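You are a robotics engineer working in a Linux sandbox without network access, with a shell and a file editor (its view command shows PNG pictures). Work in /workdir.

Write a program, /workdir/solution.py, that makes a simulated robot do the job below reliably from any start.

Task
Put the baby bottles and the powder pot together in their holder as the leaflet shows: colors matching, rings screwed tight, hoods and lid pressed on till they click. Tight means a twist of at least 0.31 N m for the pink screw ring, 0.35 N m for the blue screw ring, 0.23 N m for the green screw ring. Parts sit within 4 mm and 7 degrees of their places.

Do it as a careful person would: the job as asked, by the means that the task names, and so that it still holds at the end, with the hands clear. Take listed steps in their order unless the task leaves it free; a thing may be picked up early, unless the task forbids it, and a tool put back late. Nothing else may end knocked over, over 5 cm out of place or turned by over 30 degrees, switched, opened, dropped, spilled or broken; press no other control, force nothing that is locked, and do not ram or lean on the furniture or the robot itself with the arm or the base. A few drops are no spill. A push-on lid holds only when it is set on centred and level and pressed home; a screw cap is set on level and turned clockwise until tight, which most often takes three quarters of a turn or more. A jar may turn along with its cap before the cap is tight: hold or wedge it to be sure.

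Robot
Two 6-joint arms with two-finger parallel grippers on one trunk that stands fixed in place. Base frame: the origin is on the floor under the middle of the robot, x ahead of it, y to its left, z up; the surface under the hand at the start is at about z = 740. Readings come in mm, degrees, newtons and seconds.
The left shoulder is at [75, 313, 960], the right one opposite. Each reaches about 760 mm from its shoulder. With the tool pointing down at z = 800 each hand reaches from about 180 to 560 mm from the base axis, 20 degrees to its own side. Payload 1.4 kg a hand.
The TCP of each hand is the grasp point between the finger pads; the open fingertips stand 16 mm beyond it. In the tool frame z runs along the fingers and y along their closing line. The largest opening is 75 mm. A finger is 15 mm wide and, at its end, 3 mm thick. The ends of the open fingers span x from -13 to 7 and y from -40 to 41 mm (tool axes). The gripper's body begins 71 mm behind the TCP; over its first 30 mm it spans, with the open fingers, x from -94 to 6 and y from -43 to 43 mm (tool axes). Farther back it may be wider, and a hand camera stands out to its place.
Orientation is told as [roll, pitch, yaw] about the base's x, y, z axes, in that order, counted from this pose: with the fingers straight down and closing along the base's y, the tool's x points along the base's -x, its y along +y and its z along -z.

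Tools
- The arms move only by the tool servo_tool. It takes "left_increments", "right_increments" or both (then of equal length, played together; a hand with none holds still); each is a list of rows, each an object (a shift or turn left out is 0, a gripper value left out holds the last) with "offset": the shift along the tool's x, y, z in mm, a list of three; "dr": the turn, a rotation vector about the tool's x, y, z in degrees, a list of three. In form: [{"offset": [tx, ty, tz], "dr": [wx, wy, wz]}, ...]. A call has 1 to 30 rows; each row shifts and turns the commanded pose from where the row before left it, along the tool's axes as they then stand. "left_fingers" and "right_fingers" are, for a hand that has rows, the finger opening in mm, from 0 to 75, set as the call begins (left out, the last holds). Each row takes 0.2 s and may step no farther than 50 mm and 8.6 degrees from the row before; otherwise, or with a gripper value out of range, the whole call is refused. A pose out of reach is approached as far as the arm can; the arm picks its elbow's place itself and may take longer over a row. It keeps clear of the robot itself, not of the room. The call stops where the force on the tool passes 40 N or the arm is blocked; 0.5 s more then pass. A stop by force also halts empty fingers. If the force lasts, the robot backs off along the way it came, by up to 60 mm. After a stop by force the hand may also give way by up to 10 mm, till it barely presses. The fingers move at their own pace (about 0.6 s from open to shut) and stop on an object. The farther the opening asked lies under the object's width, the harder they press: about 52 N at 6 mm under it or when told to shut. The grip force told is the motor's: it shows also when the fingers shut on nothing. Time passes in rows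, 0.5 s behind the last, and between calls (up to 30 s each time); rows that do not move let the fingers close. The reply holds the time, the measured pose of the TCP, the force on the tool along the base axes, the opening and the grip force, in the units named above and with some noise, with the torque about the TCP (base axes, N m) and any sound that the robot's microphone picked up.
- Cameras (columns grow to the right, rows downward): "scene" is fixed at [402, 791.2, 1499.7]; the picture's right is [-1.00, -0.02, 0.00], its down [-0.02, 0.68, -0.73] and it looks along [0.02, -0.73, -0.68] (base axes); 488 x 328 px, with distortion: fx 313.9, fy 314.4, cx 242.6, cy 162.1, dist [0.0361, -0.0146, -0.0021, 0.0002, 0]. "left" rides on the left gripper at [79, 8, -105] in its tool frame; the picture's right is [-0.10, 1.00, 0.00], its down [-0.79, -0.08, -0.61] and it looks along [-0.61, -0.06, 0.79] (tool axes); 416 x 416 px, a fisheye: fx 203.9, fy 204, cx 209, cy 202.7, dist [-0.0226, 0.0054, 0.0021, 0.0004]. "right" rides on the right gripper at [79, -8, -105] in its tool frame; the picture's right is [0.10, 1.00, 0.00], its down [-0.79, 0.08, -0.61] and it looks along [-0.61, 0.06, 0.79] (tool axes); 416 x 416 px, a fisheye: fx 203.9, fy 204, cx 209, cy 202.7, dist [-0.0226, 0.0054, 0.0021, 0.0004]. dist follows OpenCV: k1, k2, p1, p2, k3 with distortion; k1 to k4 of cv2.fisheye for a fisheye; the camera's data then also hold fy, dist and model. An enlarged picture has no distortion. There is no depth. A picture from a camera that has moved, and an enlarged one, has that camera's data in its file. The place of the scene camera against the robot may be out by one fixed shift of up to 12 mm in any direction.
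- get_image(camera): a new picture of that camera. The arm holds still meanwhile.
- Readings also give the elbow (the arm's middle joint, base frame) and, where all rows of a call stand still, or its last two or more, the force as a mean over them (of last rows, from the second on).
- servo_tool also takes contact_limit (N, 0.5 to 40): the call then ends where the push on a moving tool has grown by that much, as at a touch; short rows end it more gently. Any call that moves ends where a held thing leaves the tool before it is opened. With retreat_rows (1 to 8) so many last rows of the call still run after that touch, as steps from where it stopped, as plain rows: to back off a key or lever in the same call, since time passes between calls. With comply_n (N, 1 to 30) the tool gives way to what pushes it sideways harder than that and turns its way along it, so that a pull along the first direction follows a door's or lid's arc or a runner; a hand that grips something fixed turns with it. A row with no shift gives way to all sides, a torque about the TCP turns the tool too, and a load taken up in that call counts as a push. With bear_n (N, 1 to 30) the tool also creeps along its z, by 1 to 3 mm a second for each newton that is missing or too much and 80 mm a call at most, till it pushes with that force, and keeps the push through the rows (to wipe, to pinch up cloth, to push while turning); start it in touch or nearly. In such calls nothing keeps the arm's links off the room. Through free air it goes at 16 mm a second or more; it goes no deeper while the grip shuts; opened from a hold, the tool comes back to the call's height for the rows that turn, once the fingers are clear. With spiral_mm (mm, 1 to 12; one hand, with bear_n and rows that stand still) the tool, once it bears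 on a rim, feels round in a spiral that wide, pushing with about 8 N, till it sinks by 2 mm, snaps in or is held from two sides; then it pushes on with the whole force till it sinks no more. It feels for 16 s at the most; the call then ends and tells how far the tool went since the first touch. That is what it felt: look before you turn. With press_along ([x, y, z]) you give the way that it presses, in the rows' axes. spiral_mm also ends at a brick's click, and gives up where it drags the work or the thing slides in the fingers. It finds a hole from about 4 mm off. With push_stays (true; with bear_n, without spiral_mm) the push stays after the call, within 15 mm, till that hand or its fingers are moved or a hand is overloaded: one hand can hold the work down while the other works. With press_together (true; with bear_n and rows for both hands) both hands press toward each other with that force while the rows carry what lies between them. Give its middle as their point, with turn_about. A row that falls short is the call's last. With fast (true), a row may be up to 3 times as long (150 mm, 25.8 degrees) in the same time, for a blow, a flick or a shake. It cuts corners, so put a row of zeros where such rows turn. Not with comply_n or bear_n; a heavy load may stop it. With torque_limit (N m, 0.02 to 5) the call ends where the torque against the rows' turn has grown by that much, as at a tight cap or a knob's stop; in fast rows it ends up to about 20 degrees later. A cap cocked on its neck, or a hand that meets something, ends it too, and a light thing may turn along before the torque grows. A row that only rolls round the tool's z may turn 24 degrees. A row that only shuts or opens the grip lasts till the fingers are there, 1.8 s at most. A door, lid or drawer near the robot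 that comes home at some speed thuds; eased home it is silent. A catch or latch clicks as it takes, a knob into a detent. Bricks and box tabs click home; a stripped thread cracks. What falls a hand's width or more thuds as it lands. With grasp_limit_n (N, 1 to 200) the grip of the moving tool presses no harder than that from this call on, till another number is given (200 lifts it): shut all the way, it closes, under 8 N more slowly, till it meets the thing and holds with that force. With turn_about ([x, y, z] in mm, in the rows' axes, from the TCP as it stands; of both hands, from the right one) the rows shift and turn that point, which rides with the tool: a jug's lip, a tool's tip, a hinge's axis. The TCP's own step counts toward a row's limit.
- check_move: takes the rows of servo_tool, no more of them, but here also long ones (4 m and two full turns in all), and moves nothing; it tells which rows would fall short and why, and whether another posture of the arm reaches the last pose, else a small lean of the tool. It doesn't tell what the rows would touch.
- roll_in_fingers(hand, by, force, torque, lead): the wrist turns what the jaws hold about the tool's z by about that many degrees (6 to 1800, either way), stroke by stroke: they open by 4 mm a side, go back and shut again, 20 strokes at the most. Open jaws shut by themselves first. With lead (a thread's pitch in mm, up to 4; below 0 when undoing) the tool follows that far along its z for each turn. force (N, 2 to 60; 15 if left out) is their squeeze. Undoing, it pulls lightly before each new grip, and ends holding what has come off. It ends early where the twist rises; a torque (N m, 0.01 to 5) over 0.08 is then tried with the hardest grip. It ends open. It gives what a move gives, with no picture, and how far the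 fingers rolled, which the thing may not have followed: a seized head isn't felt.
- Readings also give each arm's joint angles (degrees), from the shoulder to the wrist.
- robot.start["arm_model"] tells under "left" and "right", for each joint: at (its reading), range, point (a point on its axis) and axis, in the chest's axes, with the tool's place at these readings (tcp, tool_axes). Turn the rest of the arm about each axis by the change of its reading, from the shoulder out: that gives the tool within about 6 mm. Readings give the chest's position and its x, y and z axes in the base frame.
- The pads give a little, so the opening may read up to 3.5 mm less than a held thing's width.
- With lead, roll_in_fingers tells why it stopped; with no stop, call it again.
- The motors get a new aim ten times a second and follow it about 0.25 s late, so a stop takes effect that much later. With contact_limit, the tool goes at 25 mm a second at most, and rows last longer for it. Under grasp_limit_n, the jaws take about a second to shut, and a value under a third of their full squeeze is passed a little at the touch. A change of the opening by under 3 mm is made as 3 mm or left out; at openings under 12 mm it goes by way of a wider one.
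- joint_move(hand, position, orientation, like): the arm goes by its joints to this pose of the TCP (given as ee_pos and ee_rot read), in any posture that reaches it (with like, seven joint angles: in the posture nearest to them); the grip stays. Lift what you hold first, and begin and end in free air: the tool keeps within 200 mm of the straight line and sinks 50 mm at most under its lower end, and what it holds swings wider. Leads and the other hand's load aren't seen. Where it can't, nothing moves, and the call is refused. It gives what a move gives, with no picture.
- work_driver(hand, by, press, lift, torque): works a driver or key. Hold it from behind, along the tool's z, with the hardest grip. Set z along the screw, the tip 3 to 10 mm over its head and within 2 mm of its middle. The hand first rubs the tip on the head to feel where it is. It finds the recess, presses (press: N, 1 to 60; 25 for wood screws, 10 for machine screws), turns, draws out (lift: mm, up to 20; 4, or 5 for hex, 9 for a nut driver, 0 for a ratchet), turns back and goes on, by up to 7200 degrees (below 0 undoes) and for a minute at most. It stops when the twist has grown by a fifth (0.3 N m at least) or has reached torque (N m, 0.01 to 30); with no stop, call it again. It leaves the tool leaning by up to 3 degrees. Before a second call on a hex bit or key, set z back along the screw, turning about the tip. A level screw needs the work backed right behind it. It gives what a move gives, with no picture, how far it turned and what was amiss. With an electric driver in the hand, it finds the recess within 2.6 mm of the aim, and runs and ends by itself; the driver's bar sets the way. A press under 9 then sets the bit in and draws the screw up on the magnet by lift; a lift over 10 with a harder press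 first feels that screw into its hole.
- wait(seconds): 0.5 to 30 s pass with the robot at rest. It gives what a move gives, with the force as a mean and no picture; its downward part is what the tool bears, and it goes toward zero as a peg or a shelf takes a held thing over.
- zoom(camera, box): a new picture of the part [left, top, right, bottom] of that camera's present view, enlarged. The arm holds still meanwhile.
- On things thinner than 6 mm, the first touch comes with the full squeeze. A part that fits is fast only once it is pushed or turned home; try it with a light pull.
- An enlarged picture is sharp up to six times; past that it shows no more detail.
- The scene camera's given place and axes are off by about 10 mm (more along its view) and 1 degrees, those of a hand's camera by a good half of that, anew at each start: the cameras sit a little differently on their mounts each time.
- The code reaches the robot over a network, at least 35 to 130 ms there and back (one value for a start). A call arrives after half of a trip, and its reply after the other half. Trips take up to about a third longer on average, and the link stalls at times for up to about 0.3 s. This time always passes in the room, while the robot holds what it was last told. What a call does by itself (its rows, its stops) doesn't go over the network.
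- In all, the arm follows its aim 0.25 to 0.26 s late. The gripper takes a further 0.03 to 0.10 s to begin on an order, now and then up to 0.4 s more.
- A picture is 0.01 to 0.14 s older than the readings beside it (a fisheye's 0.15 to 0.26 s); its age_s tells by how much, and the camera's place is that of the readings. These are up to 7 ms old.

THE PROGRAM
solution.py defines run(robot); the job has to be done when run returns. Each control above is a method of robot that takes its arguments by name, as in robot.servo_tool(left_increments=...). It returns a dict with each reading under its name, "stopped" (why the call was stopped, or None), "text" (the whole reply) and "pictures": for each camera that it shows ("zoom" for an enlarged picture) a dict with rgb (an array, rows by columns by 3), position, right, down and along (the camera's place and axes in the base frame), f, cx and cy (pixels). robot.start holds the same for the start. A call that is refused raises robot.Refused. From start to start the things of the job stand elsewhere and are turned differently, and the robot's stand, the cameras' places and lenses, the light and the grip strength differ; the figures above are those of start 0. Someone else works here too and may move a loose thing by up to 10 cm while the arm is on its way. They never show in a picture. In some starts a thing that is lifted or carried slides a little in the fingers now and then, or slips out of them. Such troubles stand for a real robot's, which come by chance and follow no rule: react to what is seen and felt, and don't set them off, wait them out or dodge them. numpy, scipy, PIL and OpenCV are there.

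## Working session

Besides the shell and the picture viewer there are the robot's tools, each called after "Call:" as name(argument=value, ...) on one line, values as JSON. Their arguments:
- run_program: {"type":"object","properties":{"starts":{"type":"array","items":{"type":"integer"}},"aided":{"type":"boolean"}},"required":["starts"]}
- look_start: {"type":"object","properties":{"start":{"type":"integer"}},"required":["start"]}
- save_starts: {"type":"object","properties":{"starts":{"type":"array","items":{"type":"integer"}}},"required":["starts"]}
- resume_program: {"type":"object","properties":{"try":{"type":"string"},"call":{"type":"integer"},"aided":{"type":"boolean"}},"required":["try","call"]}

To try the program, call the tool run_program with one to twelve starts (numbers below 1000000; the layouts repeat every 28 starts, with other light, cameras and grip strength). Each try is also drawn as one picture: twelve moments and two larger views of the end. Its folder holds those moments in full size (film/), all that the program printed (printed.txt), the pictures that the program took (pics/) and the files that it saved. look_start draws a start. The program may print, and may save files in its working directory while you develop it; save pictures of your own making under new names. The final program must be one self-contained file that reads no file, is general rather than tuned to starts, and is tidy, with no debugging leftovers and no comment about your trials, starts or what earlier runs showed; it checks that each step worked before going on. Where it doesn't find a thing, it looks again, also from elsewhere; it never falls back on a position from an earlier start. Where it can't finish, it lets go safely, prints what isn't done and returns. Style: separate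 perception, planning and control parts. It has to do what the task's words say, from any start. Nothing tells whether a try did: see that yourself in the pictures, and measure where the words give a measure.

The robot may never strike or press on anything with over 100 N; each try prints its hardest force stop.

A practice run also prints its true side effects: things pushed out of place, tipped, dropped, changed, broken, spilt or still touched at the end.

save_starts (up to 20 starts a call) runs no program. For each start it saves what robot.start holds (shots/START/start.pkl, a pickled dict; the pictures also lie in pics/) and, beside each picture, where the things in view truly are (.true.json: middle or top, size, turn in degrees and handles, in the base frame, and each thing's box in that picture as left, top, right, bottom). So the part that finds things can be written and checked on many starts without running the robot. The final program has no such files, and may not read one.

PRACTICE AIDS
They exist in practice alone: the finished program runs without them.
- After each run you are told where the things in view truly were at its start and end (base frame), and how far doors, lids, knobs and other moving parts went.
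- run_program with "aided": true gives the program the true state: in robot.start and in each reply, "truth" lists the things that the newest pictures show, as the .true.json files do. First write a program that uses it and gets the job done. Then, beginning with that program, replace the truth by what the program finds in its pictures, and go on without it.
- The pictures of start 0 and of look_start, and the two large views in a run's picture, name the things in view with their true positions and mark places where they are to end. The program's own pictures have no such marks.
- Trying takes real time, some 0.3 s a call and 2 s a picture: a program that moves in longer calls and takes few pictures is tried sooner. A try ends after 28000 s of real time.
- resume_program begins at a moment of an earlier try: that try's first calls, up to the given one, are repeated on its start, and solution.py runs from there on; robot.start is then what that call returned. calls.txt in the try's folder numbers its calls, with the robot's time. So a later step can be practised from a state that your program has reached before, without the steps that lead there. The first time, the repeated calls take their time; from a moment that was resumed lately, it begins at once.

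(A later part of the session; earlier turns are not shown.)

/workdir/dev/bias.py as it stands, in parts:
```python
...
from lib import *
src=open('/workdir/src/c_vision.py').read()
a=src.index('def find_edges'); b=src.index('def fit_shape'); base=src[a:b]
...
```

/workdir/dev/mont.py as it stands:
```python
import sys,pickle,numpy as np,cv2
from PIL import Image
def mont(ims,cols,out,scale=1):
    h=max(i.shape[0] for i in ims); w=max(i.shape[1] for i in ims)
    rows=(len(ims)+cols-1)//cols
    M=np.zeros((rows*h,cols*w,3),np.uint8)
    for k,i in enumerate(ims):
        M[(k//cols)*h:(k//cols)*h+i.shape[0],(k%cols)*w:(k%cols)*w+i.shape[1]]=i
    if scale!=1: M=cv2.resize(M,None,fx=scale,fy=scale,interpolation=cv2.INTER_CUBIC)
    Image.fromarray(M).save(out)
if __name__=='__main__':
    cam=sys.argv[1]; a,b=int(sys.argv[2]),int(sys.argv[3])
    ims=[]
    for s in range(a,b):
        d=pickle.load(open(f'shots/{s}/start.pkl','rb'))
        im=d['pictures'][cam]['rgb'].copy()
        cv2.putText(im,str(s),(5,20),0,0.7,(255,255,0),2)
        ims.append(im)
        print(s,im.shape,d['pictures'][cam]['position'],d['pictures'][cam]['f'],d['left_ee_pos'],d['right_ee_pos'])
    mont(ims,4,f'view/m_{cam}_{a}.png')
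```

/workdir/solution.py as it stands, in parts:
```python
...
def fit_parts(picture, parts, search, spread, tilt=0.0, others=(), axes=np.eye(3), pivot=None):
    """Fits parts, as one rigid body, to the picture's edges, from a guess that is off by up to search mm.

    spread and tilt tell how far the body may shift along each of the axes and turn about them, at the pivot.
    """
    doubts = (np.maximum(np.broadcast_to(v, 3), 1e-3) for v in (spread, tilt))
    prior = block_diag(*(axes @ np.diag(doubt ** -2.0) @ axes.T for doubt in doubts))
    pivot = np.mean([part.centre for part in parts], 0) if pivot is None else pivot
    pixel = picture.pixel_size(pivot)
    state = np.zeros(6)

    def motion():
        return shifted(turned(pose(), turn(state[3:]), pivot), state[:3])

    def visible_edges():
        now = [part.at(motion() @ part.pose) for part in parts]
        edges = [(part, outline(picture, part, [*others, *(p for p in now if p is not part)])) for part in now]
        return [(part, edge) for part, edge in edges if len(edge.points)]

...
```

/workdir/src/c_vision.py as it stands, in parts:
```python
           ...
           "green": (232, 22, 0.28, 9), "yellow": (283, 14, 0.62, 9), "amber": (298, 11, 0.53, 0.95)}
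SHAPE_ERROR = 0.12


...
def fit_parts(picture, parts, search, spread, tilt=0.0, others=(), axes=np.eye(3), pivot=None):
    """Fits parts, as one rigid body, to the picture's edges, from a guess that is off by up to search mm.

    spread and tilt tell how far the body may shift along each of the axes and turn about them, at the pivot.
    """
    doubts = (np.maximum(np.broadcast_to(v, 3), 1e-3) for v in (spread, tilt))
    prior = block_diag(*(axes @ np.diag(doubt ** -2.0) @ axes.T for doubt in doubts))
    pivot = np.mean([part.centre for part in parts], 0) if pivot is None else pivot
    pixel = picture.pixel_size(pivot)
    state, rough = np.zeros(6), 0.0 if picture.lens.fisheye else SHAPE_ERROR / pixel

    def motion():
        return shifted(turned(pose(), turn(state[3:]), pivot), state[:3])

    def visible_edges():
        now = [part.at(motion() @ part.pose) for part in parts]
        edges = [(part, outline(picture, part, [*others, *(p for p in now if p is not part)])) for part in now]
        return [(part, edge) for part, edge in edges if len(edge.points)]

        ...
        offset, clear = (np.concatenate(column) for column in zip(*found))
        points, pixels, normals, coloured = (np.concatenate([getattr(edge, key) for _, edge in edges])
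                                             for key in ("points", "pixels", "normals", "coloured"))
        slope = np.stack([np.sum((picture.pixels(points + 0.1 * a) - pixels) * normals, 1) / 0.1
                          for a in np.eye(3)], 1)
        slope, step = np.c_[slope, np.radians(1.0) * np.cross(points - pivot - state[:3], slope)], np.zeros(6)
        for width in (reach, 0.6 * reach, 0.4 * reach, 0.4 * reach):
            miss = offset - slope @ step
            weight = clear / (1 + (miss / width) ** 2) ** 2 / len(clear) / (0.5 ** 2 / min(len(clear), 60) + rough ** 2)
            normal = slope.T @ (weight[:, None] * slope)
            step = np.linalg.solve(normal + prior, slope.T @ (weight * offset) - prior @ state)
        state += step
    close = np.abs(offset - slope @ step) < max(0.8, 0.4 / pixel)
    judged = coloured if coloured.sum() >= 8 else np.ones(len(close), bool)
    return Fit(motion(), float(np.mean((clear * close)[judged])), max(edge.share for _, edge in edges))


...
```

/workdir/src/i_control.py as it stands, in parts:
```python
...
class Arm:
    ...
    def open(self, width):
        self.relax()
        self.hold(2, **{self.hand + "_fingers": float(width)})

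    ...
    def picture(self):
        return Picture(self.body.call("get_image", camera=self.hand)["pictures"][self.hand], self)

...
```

```bash
cd /workdir; cat src/e_search.py; sed -n 1,60p src/d_calibration.py; cat dev/lk.py; ls dev
```

```text
# =============================================================================
# Perception: finding the parts
# =============================================================================

# The ways in which a part rests: the tilt of its axis and the height of its origin over the table.
USUAL_RESTS = {"well": [(0, PLATE)], "vent": [(81, 3.6), (0, 10)]}
FALLEN_RESTS = {"bottle": [(90, 25.8)], "pot": [(90, 26)], "hood": [(90, 26), (180, 45)], "teat": [(110, 16.4)],
                "ring": [(90, 26), (180, 21.5)], "lid": [(180, 12)]}


@dataclass
class Sighting:
    """A part as one picture shows it, in the camera's frame."""
    picture: Picture
    kind: str
    colour: str
    seen: np.ndarray
    score: float

    @property
    def part(self):
        return Part(self.kind, self.colour, self.picture.camera @ self.seen)


def resting_pose(spot, azimuth, tilt, height):
    return pose(flat(spot) + (TABLE + height) * Z, about(2, azimuth) @ about(1, tilt))


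def patches(picture, part, view, thorough):
    """For each patch of the part's colour: its middle, or pixels all over it where it is larger than the part."""
    mask = ((picture.paint(part) > 0.5) & view).astype(np.uint8)
    _, labels, stats, middles = cv2.connectedComponentsWithStats(mask)
    for label in np.flatnonzero(stats[1:, cv2.CC_STAT_AREA] >= 12) + 1:
        pixel = picture.pixel_size(picture.on_level(middles[label], TABLE + 30))
        size = stats[label, cv2.CC_STAT_AREA] * pixel ** 2 / part.shape.patch
        seeds = middles[label][None][:int(0.2 < size < 2.6)]
        if size > 1.5 and thorough:
            step = int(12 / pixel) + 1
            seeds = np.vstack([seeds, step * np.argwhere(labels[::step, ::step] == label)[:, ::-1]])
        spots = picture.on_level(seeds, TABLE + 30)
        yield seeds[(spots[:, 0] > 100) & (spots[:, 0] < 900) & (np.abs(spots[:, 1]) < 950)]


def guesses(picture, part, pixel, tilt, height):
    """The ways in which the part may rest at a tilt so that its colour shows at the pixel."""
    lying = 0 < tilt < 180
    for azimuth in range(0, 360, 15) if lying else [0]:
        rest = resting_pose(np.zeros(3), azimuth, tilt, height)
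        mark = apply(rest, part.shape.mark)
        spot = picture.on_level(pixel, mark[2])
        bulge = 0.75 * part.shape.radius * (part.kind == "bottle" and not lying)
        yield part.at(shifted(rest, spot - mark + bulge * unit(flat(spot - picture.eye))))


def judge(picture, part, search, others=(), loose=6.0):
    """Fits a part near a guess and scores the fit from 0 to 1; loose tells how far its height may be off."""
    tilt = (3, 3, 10) if abs(part.axis[2]) < 0.9 else 0
    fit = fit_parts(picture, [part], search, (30, 30, loose), tilt, others)
    found = part.at(fit.motion @ part.pose)
    score = np.sqrt(fit.quality * overlap(picture, found, others)) * ramp(fit.share, 0.3, 0.7)
    return Sighting(picture, part.kind, part.colour, inverse(picture.camera) @ found.pose, float(score))


def detect(picture, wanted, known=(), thorough=False, fallen=False):
    """All that looks like one of the wanted (kind, colour) pairs and is none of the known parts."""
    found, view = [], picture.open_view(known)
    for kind, colour in sorted(set(wanted)):
        part = Part(kind, colour, pose())
        rests = USUAL_RESTS.get(kind, [(0, 0)]) + fallen * FALLEN_RESTS.get(kind, [])
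        for seeds, rest in itertools.product(patches(picture, part, view, thorough), rests):
            if 0 < rest[0] < 180 and len(seeds) > 8:
                seeds = seeds[::len(seeds) // 8]
            rough = [(overlap(picture, guess), guess) for seed in seeds for guess in guesses(picture, part, seed, *rest)]
            rough.sort(key=lambda item: -item[0])
            found += [judge(picture, guess, 14.0, known) for score, guess in rough[:1 + 3 * thorough] if score > 0.12]
    return [sighting for sighting in found if sighting.score > 0.3]


def calibrate(pictures, tracks):
    """Adjusts the arm models so that all sightings of each part agree, and tells where the parts' centres lie."""
    models = list(dict.fromkeys(picture.model for picture in pictures))
    sightings = [sighting for track in tracks for sighting in track]
    owner = np.repeat(np.arange(len(tracks)), [len(track) for track in tracks])
    hands = np.array([s.picture.model.hand for s in sightings])
    q, slack = (np.array([getattr(s.picture, key) for s in sightings]) for key in ("q", "slack"))
    seen = np.array([apply(s.seen, SHAPES[s.kind].centre) for s in sightings])
    distance = length(seen)[:, None]
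    doubt = np.array([[2.0 if s.kind in ("teat", "vent", "well") else 1.0] for s in sightings])
    spots = np.array([np.median([s.part.centre for s in track], 0) for track in tracks])
    kinds = [track[0].kind for track in tracks]
    levels = np.array([TABLE + SHAPES[kind].centre[2] + PLATE * (kind == "well") for kind in kinds])
    loose = np.array([100.0 if kind == "vent" else 0.5 for kind in kinds])
    size = len(ArmModel.USUAL)
    known = {}

    def cameras(model, terms):
        if (model.hand, terms.tobytes()) not in known:
            model.errors = model.USUAL + model.SPREAD * terms
            known[model.hand, terms.tobytes()] = model.tool(q, slack) @ model.mount * (hands == model.hand)[:, None, None]
        return known[model.hand, terms.tobytes()]

    def misfit(x):
        terms, centres = x[:len(models) * size], spots + x[len(models) * size:].reshape(-1, 3)
        camera = sum(cameras(model, own) for model, own in zip(models, terms.reshape(-1, size)))
        expected = apply(inverse(camera), centres[owner][:, None])[:, 0]
        across = (unit(expected) - unit(seen)) * distance / (0.5 + 0.0015 * distance) / np.sqrt(doubt)
        deep = (length(expected)[:, None] / distance - 1) / (0.025 * doubt ** 2)
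        return np.concatenate([across.ravel(), deep.ravel(), (centres[:, 2] - levels) / loose, terms])

    x = np.concatenate([(m.errors - m.USUAL) / m.SPREAD for m in models] + [np.zeros(spots.size)])
    for loss, scale in (("soft_l1", 3.0), ("cauchy", 2.5)):
        x = least_squares(misfit, x, loss=loss, f_scale=scale, max_nfev=25, ftol=1e-4).x
        known.clear()
    for model, terms in zip(models, x[:len(models) * size].reshape(-1, size)):
        model.errors = model.USUAL + model.SPREAD * terms
    for picture in pictures:
        picture.locate()
    return spots + x[len(models) * size:].reshape(-1, 3)


def gather(sightings, wanted, radius):
    """The best supported place for each wanted part, as lists of sightings; no two share a place."""
    centres = np.array([s.part.centre for s in sightings]).reshape(-1, 3)
    groups = []
    for seed, centre in zip(sightings, centres):
        near = [s for s, gap in zip(sightings, length(flat(centres - centre)))
                if gap < radius and (s.kind, s.colour) == (seed.kind, seed.colour)]
        groups.append(list({id(s.picture): s for s in sorted(near, key=lambda s: s.score)}.values()))
    groups.sort(key=lambda group: -sum(s.score ** 4 for s in group))
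    tracks, missing, taken = [], list(wanted), []
    for group in groups:
        centre = np.median([s.part.centre for s in group], 0)
        if (group[0].kind, group[0].colour) in missing and all(length(flat(centre - t)) > 28 for t in taken):
            missing.remove((group[0].kind, group[0].colour))
            tracks.append(group)
            taken.append(centre)
    return tracks


def merged(track, centre=None):
    """One part out of its sightings."""
    parts = [sighting.part for sighting in track]
    weights = np.array([s.score ** 4 / length(s.seen[:3, 3]) ** 2 for s in track])
    axes = np.array([part.axis for part in parts])
    leader = max(axes, key=lambda axis: weights[angle_between(axes, axis) < 20].sum())
    weights = weights * (angle_between(axes, leader) < 20)
    axis = unit(weights @ axes) if leader[2] < 0.9 else Z
    centre = weights @ np.array([part.centre for part in parts]) / weights.sum() if centre is None else centre
    return parts[0].at(pose(centre - parts[0].shape.centre[2] * axis, align(Z, axis)))


def holder_wells(middle, azimuth):
    return [Part("well", colour, resting_pose(middle + offset * direction(azimuth), azimuth, 0, PLATE))
            for colour, offset in zip(WELL_ORDER, WELL_OFFSETS)]


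def holder_through(wells):
    """All wells of the holder, from two or more of them that agree; none if there are no such."""
    for count in (4, 3, 2):
        for some in itertools.combinations(wells, count):
            offsets = np.array([WELL_OFFSETS[WELL_ORDER.index(well.colour)] for well in some])
            feet = np.array([flat(well.foot) for well in some])
            azimuth = heading((offsets - offsets.mean()) @ feet)
            middles = feet - np.outer(offsets, direction(azimuth))
            if np.ptp(offsets) > 0 and length(middles - middles.mean(0)).max() < 7:
                return holder_wells(middles.mean(0), azimuth)
    return []


def cross_check(pictures, parts, known=()):
    """Sightings of the parts in all the pictures that should show them."""
    sightings = [judge(picture, part, 5.0, [*known, *(p for p in parts if length(p.centre - part.centre) > 40)], 1.5)
                 for part in parts for picture in pictures
                 if length(part.centre - picture.eye) < 620 and picture.sees(part.centre)]
    return [sighting for sighting in sightings if sighting.score > 0.42]


def seek(pictures, wanted, known, fallen):
    """Those of the wanted parts on which two or more of the pictures agree."""
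    sightings = [s for picture in pictures for s in detect(picture, wanted, known, True, fallen)]
    leads = [merged(track) for track in gather(sightings, 4 * wanted, 16.0)]
    sightings = [sighting for lead in leads for sighting in cross_check(pictures, [lead], known)]
    return [merged(track) for track in gather(sightings, wanted, 16.0) if len(track) > 1]


def lacking(parts):
    wanted = list(KIT)
    for part in parts:
        wanted.remove((part.kind, part.colour))
    return wanted


def take_stock(pictures):
    """Calibrates the arms on the survey's pictures and tells where the parts are."""
    for model in {picture.model for picture in pictures}:
        model.tint = wood_tint([picture for picture in pictures if picture.model is model])
    sightings = [sighting for picture in pictures for sighting in detect(picture, KIT)]
    single = [item for item in KIT if KIT.count(item) == 1]
    for wanted, radius, least in ((single, 60.0, 0.55), (KIT, 20.0, 0.5)):
        tracks = gather([s for s in sightings if s.score > least], wanted, radius)
        calibrate(pictures, [track for track in tracks if len(track) > 1])
    leads = [merged(track) for track in gather(sightings, KIT + 2 * [("teat", "amber")], 16.0)]
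    tracks = [track for track in gather(cross_check(pictures, leads), KIT, 16.0) if len(track) > 1]
    parts = [merged(track, centre) for track, centre in zip(tracks, calibrate(pictures, tracks))]
    parts = holder_through([p for p in parts if p.kind == "well"]) + [p for p in parts if p.kind != "well"]
    return parts + seek(pictures, lacking(parts), parts, False)


# =============================================================================
# Perception: where the hands and their cameras truly are
# =============================================================================

def camera_pose(data):
    u, _, v = np.linalg.svd(np.c_[data["right"], data["down"], data["along"]])
    return pose(data["position"], u @ v)


def wood_tint(pictures):
    """The colour of the table ahead of the robot, in log-chroma. It stands in for a grey card."""
    ahead = np.array(box(np.arange(380, 620, 6.0), np.arange(-220, 220, 6.0), [TABLE]))
    pixels = [(picture, picture.pixels(ahead)) for picture in pictures]
    rgb = np.vstack([sample(picture.rgb, at[:, None])[picture.lens.covers(at), 0] for picture, at in pixels])
    chroma = log_chroma(rgb)
    warm = (np.abs(chroma[:, 0] - 0.25) < 0.2) & (np.abs(chroma[:, 1] + 0.4) < 0.28) & (rgb.mean(1) > 60)
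    return np.median(chroma[warm], 0) if warm.sum() > 500 else WOOD_TINT


def fit_mount(nominal, shots):
    """The camera's pose on the tool, from pictures of the empty fingers given as (data, opening)."""
    points, tangents = (np.vstack(v) for v in zip(*(along(edge, 1.5) for edge in FINGER_EDGES)))
    tangents = np.vstack([tangents, tangents * [-1, 1, -1]])
    views = [(Lens(data), cv2.GaussianBlur(data["rgb"].max(-1).astype(np.float32), (0, 0), 0.6),
              finger_points(points, opening)) for data, opening in shots]

    def mount(x):
        return pose(nominal[:3, 3] + x[:3], turn(x[3:]) @ nominal[:3, :3])

    def seen(x, lens, edge):
        pixels = lens.project(apply(inverse(mount(x)), edge))
        ahead = lens.project(apply(inverse(mount(x)), edge + 0.1 * tangents))
        return pixels, unit(ahead - pixels)[:, ::-1] * [1, -1]

    def contrast(x):
        lens, light, edge = views[0]
        pixels, normals = seen(x, lens, edge)
        inside, outside = (sample(light, (pixels + k * normals)[:, None]) + 10 for k in (-3, 3))
        return np.mean(np.log(outside / inside))

    shifts = box(np.arange(-14, 15, 2.0), np.arange(-14, 15, 2.0), np.arange(-15, 16, 5.0))
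    x = max((np.r_[nominal[:3, :3] @ shift, 0, 0, 0] for shift in shifts), key=contrast)
    for reach in (8, 6, 4, 3, 3):
        found = []
        for lens, light, edge in views:
            pixels, normals = seen(x, lens, edge)
            offsets = np.arange(-reach - 1, reach + 1.01, 0.25)
            line = sample(light, pixels[:, None] + offsets[:, None] * normals[:, None])
            rise = line[:, 8:] - line[:, :-8]
            best, rows = rise.argmax(1), np.arange(len(edge))
            weight = ramp(rise[rows, best], 12, 35) * (line[rows, np.maximum(best - 2, 0)] < 85) * lens.covers(pixels)
            found.append((pixels + offsets[best + 4][:, None] * normals, normals, weight / 0.7))

        def misfit(v):
            misses = [np.sum((seen(v, lens, edge)[0] - at) * normals, 1) * weight
                      for (lens, _, edge), (at, normals, weight) in zip(views, found)]
            return np.concatenate(misses + [v / [5, 5, 5, 0.4, 0.4, 0.4]])

import sys; sys.path.insert(0,'/workdir/dev')
from lib import *
# usage: lk.py run n n n ...   (raw pictures with the model's parts drawn in; suffix r = raw only)
L=looks(sys.argv[1]); ims=[]
for a in sys.argv[2:]:
    n=int(a.rstrip('r')); x=[l for l in L if l['n']==n][0]; pic,P=revive(x)
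    k=480/pic.rgb.shape[1]
    im=draw(pic,[] if a.endswith('r') else [p for p in P if length(p.centre-pic.eye)<420],k=k,others=P)
    cv2.putText(im,a,(4,14),0,0.5,(255,255,0)); ims.append(im[:480,:480])
while len(ims)%3 and len(ims)>3: ims.append(0*ims[0])
rows=[np.hstack(ims[i:i+3]) for i in range(0,len(ims),3)]
Image.fromarray(np.vstack(rows)).save('/workdir/view/a.png')
b.py
band.py
bb.py
bias.py
build.sh
cal2.pkl
cal20.pkl
cal8.pkl
calb2.pkl
calb20.pkl
calb8.pkl
col.py
fing.py
fr.py
hue.pkl
hue.py
k.py
kin0.py
lay.py
lib.py
lk.py
miss.py
mm.py
mont.py
near.py
o1.txt
o2.txt
o3.txt
o4.txt
pl.py
pnp.py
prof.py
rect.py
reg.py
reg2.py
reg3.py
repnp.py
rm.py
rm2.py
room0.pkl
room1.pkl
room10.pkl
room11.pkl
room12.pkl
room13.pkl
room14.pkl
room15.pkl
room16.pkl
room17.pkl
room18.pkl
room19.pkl
room2.pkl
room20.pkl
room21.pkl
room22.pkl
room23.pkl
room24.pkl
room25.pkl
room26.pkl
room27.pkl
room3.pkl
room4.pkl
room5.pkl
room6.pkl
room7.pkl
room8.pkl
room9.pkl
roomview.py
stand.py
stock0.pkl
stock1.pkl
stock10.pkl
stock11.pkl
stock12.pkl
stock13.pkl
stock14.pkl
stock15.pkl
stock16.pkl
stock17.pkl
stock18.pkl
stock19.pkl
stock2.pkl
stock20.pkl
stock21.pkl
stock22.pkl
stock23.pkl
stock24.pkl
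stock25.pkl
stock26.pkl
stock27.pkl
stock3.pkl
stock4.pkl
stock5.pkl
stock6.pkl
stock7.pkl
stock8.pkl
stock9.pkl
sv.py
t1.py
t10.py
t11.py
t12.py
t13.py
t2.py
t3.py
t4.py
t5.py
t6.py
t7.py
t8.py
t9.py
top.py
v.py
why.py
```

```bash
cd /workdir; python3 - <<'E'
import re
p='src/c_vision.py'; s=open(p).read()
s=s.replace("SHAPE_ERROR = 0.12\n","")
s=s.replace("    state, rough = np.zeros(6), 0.0 if picture.lens.fisheye else SHAPE_ERROR / pixel\n","    state = np.zeros(6)\n")
s=s.replace("weight = clear / (1 + (miss / width) ** 2) ** 2 / len(clear) / (0.5 ** 2 / min(len(clear), 60) + rough ** 2)","weight = clear / (1 + (miss / width) ** 2) ** 2 * min(1.0, 60 / len(clear)) / 0.5 ** 2")
open(p,'w').write(s)
E
grep -n "lid" runs/028_start20/log.txt | head; awk '/take Carry.*lid/{f=1} f{print; n++} n>45{exit}' runs/028_start20/log.txt | cut -c1-260; cat src/f_room.py | head -70
```

```text
869:2087.0 #983  take R Carry(right yellow lid@[467.6  79.8 746. ]/0 lean 20 -> seat [ 389. -327.  806.] lean 20 cost 2.3)
870:2092.1 #986    ~ judge pic137 Sight 1.00 yellow lid@[465.9  80.8 749. ]/0 d[-1.7  1.   3. ] [pink bottle hood [523.0, 172.0, 762.0] yaw -131.0 tilt 0 z[740.0, 785.0]]
878:2105.4 #993        ~ fit_tilted pic139 yellow lid@[ 433.5 -302.3  850.7]/1 d[-0.2  1.1 -0.7] score 0.97 [green screw ring [393.0, -243.0, 857.0] yaw 49.0 tilt 0 z[847.0, 868.0]]
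891:2124.9 #1007    ~ fit_parts pic141 ['lid'] Fit q0.97 s1.00 d[-0.3 -1.   2.4]
892:2124.9 #1007    ~ fit_tilted pic141 yellow lid@[ 389.  -324.7  808.4]/2 d[-0.3 -1.   2.4] score 0.98 [milk powder pot [394.0, -323.0, 778.0] yaw 17.0 tilt 0 z[748.0, 809.0]]


# =============================================================================
# Perception: what else stands on the table
# =============================================================================

POST_HEIGHT, POST_RADIUS, POST_PITCH = 45.0, 9.0, 68.5
STAND_HALF = (95.0, 30.0)


class Room:
    """A map of heights. Space is empty where the pictures show the bare table or the floor through it."""
    CELL = 5.0
    ORIGIN = np.array([50.0, -850.0, TABLE])
    SIZE = (180, 340, 72)

    def __init__(self, pictures, parts):
        self.ground = self.ORIGIN + self.CELL * np.moveaxis(np.indices(self.SIZE[:2] + (1,)), 0, -1)[:, :, 0]
        views = [picture.open_view(parts) for picture in pictures]
        woods = [ndimage.binary_erosion(picture.colour("wood") > 0.5) for picture in pictures]
        hits, looks = self.votes(pictures, [np.logical_and(woods, views), views])
        labels, _ = ndimage.label(ndimage.binary_opening(hits >= np.maximum(2, 0.4 * looks), iterations=2))
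        self.wood = labels == np.bincount(labels[labels > 0]).argmax()
        table = cv2.convexHull(np.argwhere(self.wood)[:, ::-1].astype(np.int32))
        table = cv2.fillConvexPoly(np.zeros(self.SIZE[:2], np.uint8), table, 1) > 0
        inner, bare = ndimage.binary_erosion(table, iterations=4), ndimage.binary_erosion(self.wood, iterations=3)
        clear, telling = [], []
        for picture, wood, view in zip(pictures, woods, views):
            pixels = picture.grid(1)
            behind = self.cells(picture.on_level(pixels, TABLE))[:2]
            beside = ~inner[behind] & (picture.rays(pixels)[..., 2] < -0.6) & (picture.colour("grey") > 0.5)
            clear.append(view & (wood | beside))
            telling.append(view & bare[behind])
        self.heights = self.carve(pictures, views, clear, telling)
        self.posts = self.find_posts(pictures, [picture.open_view() for picture in pictures])
        self.wood |= table & np.any([self.under(part, 25.0) for part in parts], 0)
        self.forget(parts)

    def cells(self, points):
        index = np.clip(np.round((points - self.ORIGIN) / self.CELL), 0, np.array(self.SIZE) - 1).astype(int)
        return tuple(np.moveaxis(index, -1, 0))

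    def votes(self, pictures, masks, height=0.0, where=True):
        """For each list of masks, one mask a picture: on how many of them each cell lies at a height."""
        rows, columns = np.nonzero(np.broadcast_to(where, self.SIZE[:2]))
        points = self.ground[rows, columns] + height * Z
        counts = np.zeros((len(masks),) + self.SIZE[:2], int)
        for picture, *own in zip(pictures, *masks):
            pixels = picture.pixels(points)
            shown = picture.lens.covers(pixels) & (length(points - picture.eye) < 750)
            u, v = np.round(pixels[shown]).astype(int).T
            counts[:, rows[shown], columns[shown]] += np.array([mask[v, u] for mask in own])
        return counts

    def carve(self, pictures, views, clear, telling):
        """A column is solid up to where it is first seen through, or as high as it hides bare table."""
        hiding = np.logical_and(telling, np.logical_not(clear))
        heights, base, solid = np.zeros(self.SIZE[:2]), True, True
        for height in np.arange(0.0, self.CELL * self.SIZE[2] - 60, 8.0):
            hits, looks, hides, tells = self.votes(pictures, [clear, views, hiding, telling], height, base)
            thinnest = np.ones(2 * [int(max(2, height / 30))])
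            solid = ndimage.binary_opening(solid & (hits < np.maximum(2, 0.3 * looks)) & (hits < looks), thinnest)
            tall = ndimage.binary_opening((hides > 0.8 * tells) & (tells > 1), thinnest)
            heights[solid | tall] = 1.1 * height + 4.0
            base = heights > 0
        return base * ndimage.grey_dilation(ndimage.grey_closing(heights, (4, 4)), (2, 2))

    def find_posts(self, pictures, views):
        """The three hollow posts of the vents' stand, told by their dark mouths; none if they don't show."""
        low = np.kron(ndimage.binary_dilation((self.heights > 0) & (self.heights < 150), iterations=2), np.ones((2, 2)))
```

```bash
cd /workdir; sed -n '869,900p' runs/028_start20/log.txt | cut -c1-250; sed -n 70,120p src/f_room.py; sed -n 60,93p src/d_calibration.py
```

```text
2087.0 #983  take R Carry(right yellow lid@[467.6  79.8 746. ]/0 lean 20 -> seat [ 389. -327.  806.] lean 20 cost 2.3)
2092.1 #986    ~ judge pic137 Sight 1.00 yellow lid@[465.9  80.8 749. ]/0 d[-1.7  1.   3. ] [pink bottle hood [523.0, 172.0, 762.0] yaw -131.0 tilt 0 z[740.0, 785.0]]
2095.5 #988    centre [-2.7  2.3 -2. ] -> [0.1 0.2 1.5] 1
2097.5 #989    . r 6 grasp_limit_n=59 right_fingers=0 T[462.7  79.4 760.4] yaw 39 lean 20 F [-1.73, -1.91, 0.64] M [0.0, -0.04, 0.04] w 51.2   {'stops so far': '1, the hardest at 40 N'}
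2099.0 #990    take -> True 
2099.0 #990  seat R yellow well@[ 389.1 -327.3  768. ]/0
2099.0 #990    sight_seat R yellow well@[ 389.1 -327.3  768. ]/0
2105.4 #992      ~ fit_parts pic138 ['well', 'well', 'well', 'well'] Fit q0.66 s0.56 d[ 0.2  3.6 -1.1]
2105.4 #992      look_at_held R
2105.4 #993        ~ fit_tilted pic139 yellow lid@[ 433.5 -302.3  850.7]/1 d[-0.2  1.1 -0.7] score 0.97 [green screw ring [393.0, -243.0, 857.0] yaw 49.0 tilt 0 z[847.0, 868.0]]
2105.4 #993        look_at_held -> None inside [ 1.8 -0.  18.5] axis [-33.   2. -95.]
2105.4 #994      ~ fit_parts pic140 ['pot'] Fit q0.71 s0.88 d[ 0.5 -1.6  2.4]
2105.4 #994      sight_seat -> (T[ 389.4 -329.7  820.5] yaw 79 lean 19, [ 389.8 -325.4  802.4]) 
2105.4 #994    lower_on R T[ 389.4 -329.7  820.5] yaw 79 lean 19 [ 389.8 -325.4  802.4]
2112.9 #999      centre [  0.3  -1.3 -12.1] -> [-1.4  0.6 -8.7] 3
2114.4 #1000      . r 3 contact_limit=16 T[ 388.5 -330.4  822. ] yaw 79 lean 19 F [1.1, 0.6, 1.2] M [0.0, 0.02, -0.01] w 51.2   {'stops so far': '1, the hardest at 40 N'}
2116.2 #1001      . r 6 bear_n=5 press_along= T[ 389.  -329.7  821. ] yaw 79 lean 19 F [-0.76, -0.14, 4.38] M [0.09, 0.1, -0.02] w 51.2   {'stops so far': '1, the hardest at 40 N'}
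2116.2 #1001      lower_on -> 0.56 
2116.2 #1001    press R 2
2118.6 #1002      . r 9 bear_n=16 press_along= T[ 389.8 -329.9  819.5] yaw 79 lean 19 F [-2.0, -0.86, 13.78] M [0.17, 0.12, 0.03] w 51.2   {'stops so far': '1, the hardest at 40 N'}
2120.9 #1003      . r 9 bear_n=24 press_along= T[ 389.8 -329.6  818.1] yaw 79 lean 19 F [-3.09, -1.32, 21.91] M [0.16, 0.33, 0.07] w 51.2 snap  {'stops so far': '1, the hardest at 40 N'}
2120.9 #1003      press -> True 
2124.9 #1007    ~ fit_parts pic141 ['lid'] Fit q0.97 s1.00 d[-0.3 -1.   2.4]
2124.9 #1007    ~ fit_tilted pic141 yellow lid@[ 389.  -324.7  808.4]/2 d[-0.3 -1.   2.4] score 0.98 [milk powder pot [394.0, -323.0, 778.0] yaw 17.0 tilt 0 z[748.0, 809.0]]
2124.9 #1007  === step, cpu 47
        low = np.kron(ndimage.binary_dilation((self.heights > 0) & (self.heights < 150), iterations=2), np.ones((2, 2)))
        index = np.argwhere(low)
        points = self.ORIGIN + np.c_[(index - 0.5) * self.CELL / 2, np.full(len(index), POST_HEIGHT)]
        darkness, looks = np.zeros((2,) + low.shape)
        for picture, view in zip(pictures, views):
            light, pixels = np.log(picture.rgb.mean(-1) + 5), picture.pixels(points)
            shown = picture.lens.covers(pixels) & (length(points - picture.eye) < 500)
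            u, v = np.round(pixels[shown]).astype(int).T
            darkness[tuple(index[shown].T)] += ((cv2.GaussianBlur(light, (0, 0), 3.0) - light) * view)[v, u]
            looks[tuple(index[shown].T)] += view[v, u]
        darkness = ndimage.grey_dilation(darkness / (looks + 1), (2, 2))
        steps = POST_PITCH * direction(np.arange(0.0, 180.0, 2.0))[:, None] * [[-1], [0], [1]]
        middles = np.argsort(-darkness[tuple(index.T)])[:400]
        trios = np.round(index[middles, None, None] + steps[..., :2] * 2 / self.CELL).astype(int)
        scores = ndimage.map_coordinates(darkness, np.moveaxis(trios, -1, 0), order=0)
        best = np.unravel_index(np.sqrt(np.maximum(scores, 0)).sum(-1).argmax(), scores.shape[:2])
        return points[middles[best[0]]] + steps[best[1]] if np.median(scores[best]) > 0.15 else np.zeros((0, 3))

    def under(self, part, margin):
        """The cells over which a part lies."""
        spine = apply(part.pose, np.linspace(0, part.shape.height, 12)[:, None] * Z)
        radius = 8.0 if part.kind == "vent" and part.axis[2] < 0.9 else part.shape.reach
        return length(flat(self.ground[:, :, None] - spine)).min(-1) < radius + margin

    def forget(self, parts):
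        """Takes out of the map what is known to be parts of the set."""
        for part in parts:
            self.heights[self.under(part, 6.0)] = 0.0
        stand = self.stand_distance(self.ground)
        self.heights[stand < 22] = 0.0
        filled = self.CELL * np.arange(self.SIZE[2]) < self.heights[..., None] - 5.0
        self.distances = (self.CELL * ndimage.distance_transform_edt(~filled) - self.CELL / 2).astype(np.float32)
        self.bare = self.CELL * ndimage.distance_transform_edt(self.wood & (self.heights == 0) & (stand > 0))

    def stand_distance(self, points):
        distance = np.full(points.shape[:-1], 99.0)
        if len(self.posts):
            near = length(points - self.posts[1]) < 170
            x, y, z = ((points[near] - self.posts[1]) @ about(2, heading(self.posts[2] - self.posts[0]))).T
            plate = np.c_[np.abs(x) - STAND_HALF[0], np.abs(y) - STAND_HALF[1], z + POST_HEIGHT - PLATE]
            posts = np.c_[np.hypot(np.minimum(np.abs(x), np.abs(np.abs(x) - POST_PITCH)), y) - POST_RADIUS, z - 2]
            distance[near] = np.minimum(length(np.maximum(plate, 0)), length(np.maximum(posts, 0)))
        return distance

    def distance(self, points):
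        return np.minimum(self.distances[self.cells(points)], self.stand_distance(points))

    def space(self, points):
        """How far the bare table reaches round each point."""
        return self.bare[self.cells(points)[:2]]

        x = least_squares(misfit, x, loss="soft_l1").x
    return mount(x)


class ArmModel:
    """Turns joint readings into the tool's true pose and back; it also knows its camera's mount and tint.

    The errors are, in turn: joint offsets, joint sag per N m, the base's shift and lean, the tool's shift and lean.
    """
    USUAL = np.array([0, 0, 0, 0, 0, 0, 0, 0.03, 0, 0.3, 0, 0, 0, 0, 0, 0, 0, 0, 0, 0, 0, 0, 0, 0], float)
    SPREAD = np.array([0.7, 0.8, 1.2, 2.2, 2.2, 2.2, 0.01, 0.04, 0.15, 0.4, 0.5, 0.01,
                       10, 8, 5, 0.2, 0.4, 0.01, 1, 1, 2, 0.3, 0.3, 0.3])
    PLAY = np.array([0.16, 0.045, 0.025, 0.05, 0.06, 0.06])

    def __init__(self, hand, mount):
        self.hand, self.mount = hand, mount
        self.errors, self.tint = self.USUAL.copy(), WOOD_TINT

    def joint_error(self, q, slack):
        return self.errors[:6] + self.errors[6:12] * gravity_load(self.hand, q) - self.PLAY * slack

    def ends(self):
        base = turned(pose(), turn(self.errors[15:18]), arm_base(self.hand))
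        return shifted(base, self.errors[12:15]), pose(self.errors[18:21], turn(self.errors[21:24]))

    def tool(self, q, slack=0.0):
        base, tip = self.ends()
        return base @ forward(self.hand, q + self.joint_error(q, slack)) @ tip

    def joints(self, tool, slack=0.0):
        base, tip = self.ends()
        q = inverse_kinematics(self.hand, inverse(base) @ tool @ inverse(tip))
        return q - self.joint_error(q - self.errors[:6], slack)
```

```bash
cd /workdir; cat dev/lib.py | head -60; for r in 025 026 027 028; do grep "~ judge" runs/${r}_start20/log.txt | awk '{print $7,$8,$9}' >/dev/null; done; grep -h "~ judge" runs/02[78]_start20/log.txt | sed -E 's/.*Sight ([0-9.]+) ([a-z]+ [a-z]+)@\[ *([-0-9.]+) +([-0-9.]+) +([-0-9.]+) *\].*/\2 \1 \5/' | awk '$3>0.8{k=$2; s[k]=s[k]" "$4} END{for(k in s) print k, s[k]}'
```

```text
import glob,pickle,sys,json,time,os
for f in sorted(glob.glob('/workdir/src/[a-y]_*.py')): exec(compile(open(f).read(),f,'exec'))
np.set_printoptions(precision=2,suppress=True,linewidth=200)
from mont import mont
from PIL import Image
campose=camera_pose
def truth_parts(T):
    out=[]
    for t in T:
        n=t['name']; p=np.array(t['centre']); col=n.split()[0]; p0=np.array([p[0],p[1],t['foot_top_z'][0]])
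        if 'holder' in n:
            for i,c in enumerate(WELL_ORDER): out.append(('well',c,pose(p0+direction(t['yaw'])*(i-1.5)*WELL_PITCH+PLATE*Z)))
        elif 'baby' in n: out.append(('bottle',col,pose(p0)))
        elif 'ring' in n: out.append(('ring',col,pose(p0)))
        elif 'hood' in n: out.append(('hood',col,pose(p0)))
        elif 'teat' in n: out.append(('teat','amber',pose(p0)))
        elif 'lid' in n: out.append(('lid','yellow',pose(p0)))
        elif 'pot' in n: out.append(('pot','cream',pose(p0)))
    return out
def draw(pic,parts,k=2,img=None,others=(),txt=None):
    im=cv2.resize(np.clip(pic.rgb,0,255).astype(np.uint8),None,fx=k,fy=k,interpolation=cv2.INTER_CUBIC) if img is None else img
    for i,part in enumerate(parts):
        if not pic.sees(part.centre,-40): continue
        e=outline(pic,part,[p for p in others if p is not part])
        for p,c in zip(e.pixels,e.coloured):
            x,y=(p+.5)*k-.5; cv2.circle(im,(int(round(x*8)),int(round(y*8))),5,(255,0,0) if c else (0,255,255),-1,cv2.LINE_AA,3)
        if len(e.pixels) and txt: cv2.putText(im,txt[i],tuple((e.pixels.min(0)*k).astype(int)),0,0.4,(255,255,0))
    return im
def things(s):
    seen={}
    for c in ('scene','left','right'):
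        for t in json.load(open(f'/workdir/shots/{s%28}/pics/000_{c}.true.json'))['things']:
            seen[(t['name'],tuple(t['centre']))]=t
    return list(seen.values())
class FakeArm: pass
def load_survey(s,run=None,cal=False):
    run=run or [r for r in ('011','023','024') if glob.glob(f'/workdir/runs/{r}_start{s}/log.pkl')][0]
    L=pickle.load(open(f'/workdir/runs/{run}_start{s}/log.pkl','rb')); pics=[]; arms={}
    for h in SIDE:
        l=[x for x in L if x['h']==h]; st=l[0]
        nominal=inverse(forward(h,st['q']))@camera_pose(st['pic'])
        old=pickle.load(open(f'/workdir/dev/stock{s}.pkl','rb'))[0][h]
        a=FakeArm(); a.model=ArmModel(h,old[1]); a.nominal=nominal
        if cal: a.model.errors=old[0].copy()
        arms[h]=a
        for x in l:
            if x['tag']=='survey' or x['tag']=='start':
                a.q,a.slack,a.opening=x['q'],x['slack'],x['w']; pics.append(Picture(x['pic'],a))
    for a in arms.values(): a.model.tint=wood_tint([p for p in pics if p.model is a.model])
    return arms,pics
def truth_list(s):
    out=[(k,c,apply(p,SHAPES[k].centre)) for k,c,p in truth_parts(things(s))]
    for t in things(s):
        if 'vent' in t['name']: out.append(('vent','teal',np.array(t['centre'],float)))
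    return out
def old_parts(s): return [Part(*p) for p in pickle.load(open(f'/workdir/dev/stock{s}.pkl','rb'))[1]]
def gauge(parts,s):
    """similarity-free offset field: returns function truth->model"""
    A=[];B=[]
    for p in parts:
lid  749.
ring  757.5 757.1 756.5
teat  749.9 750.1 750.8 750.6 750.5 750.2 750.5 750.8 750.5 750.3 750.3 750.3 750.7 750.4 750.1
pot  791.7
vent  757.5 757.9 758.
bottle  821.3 823.2
```

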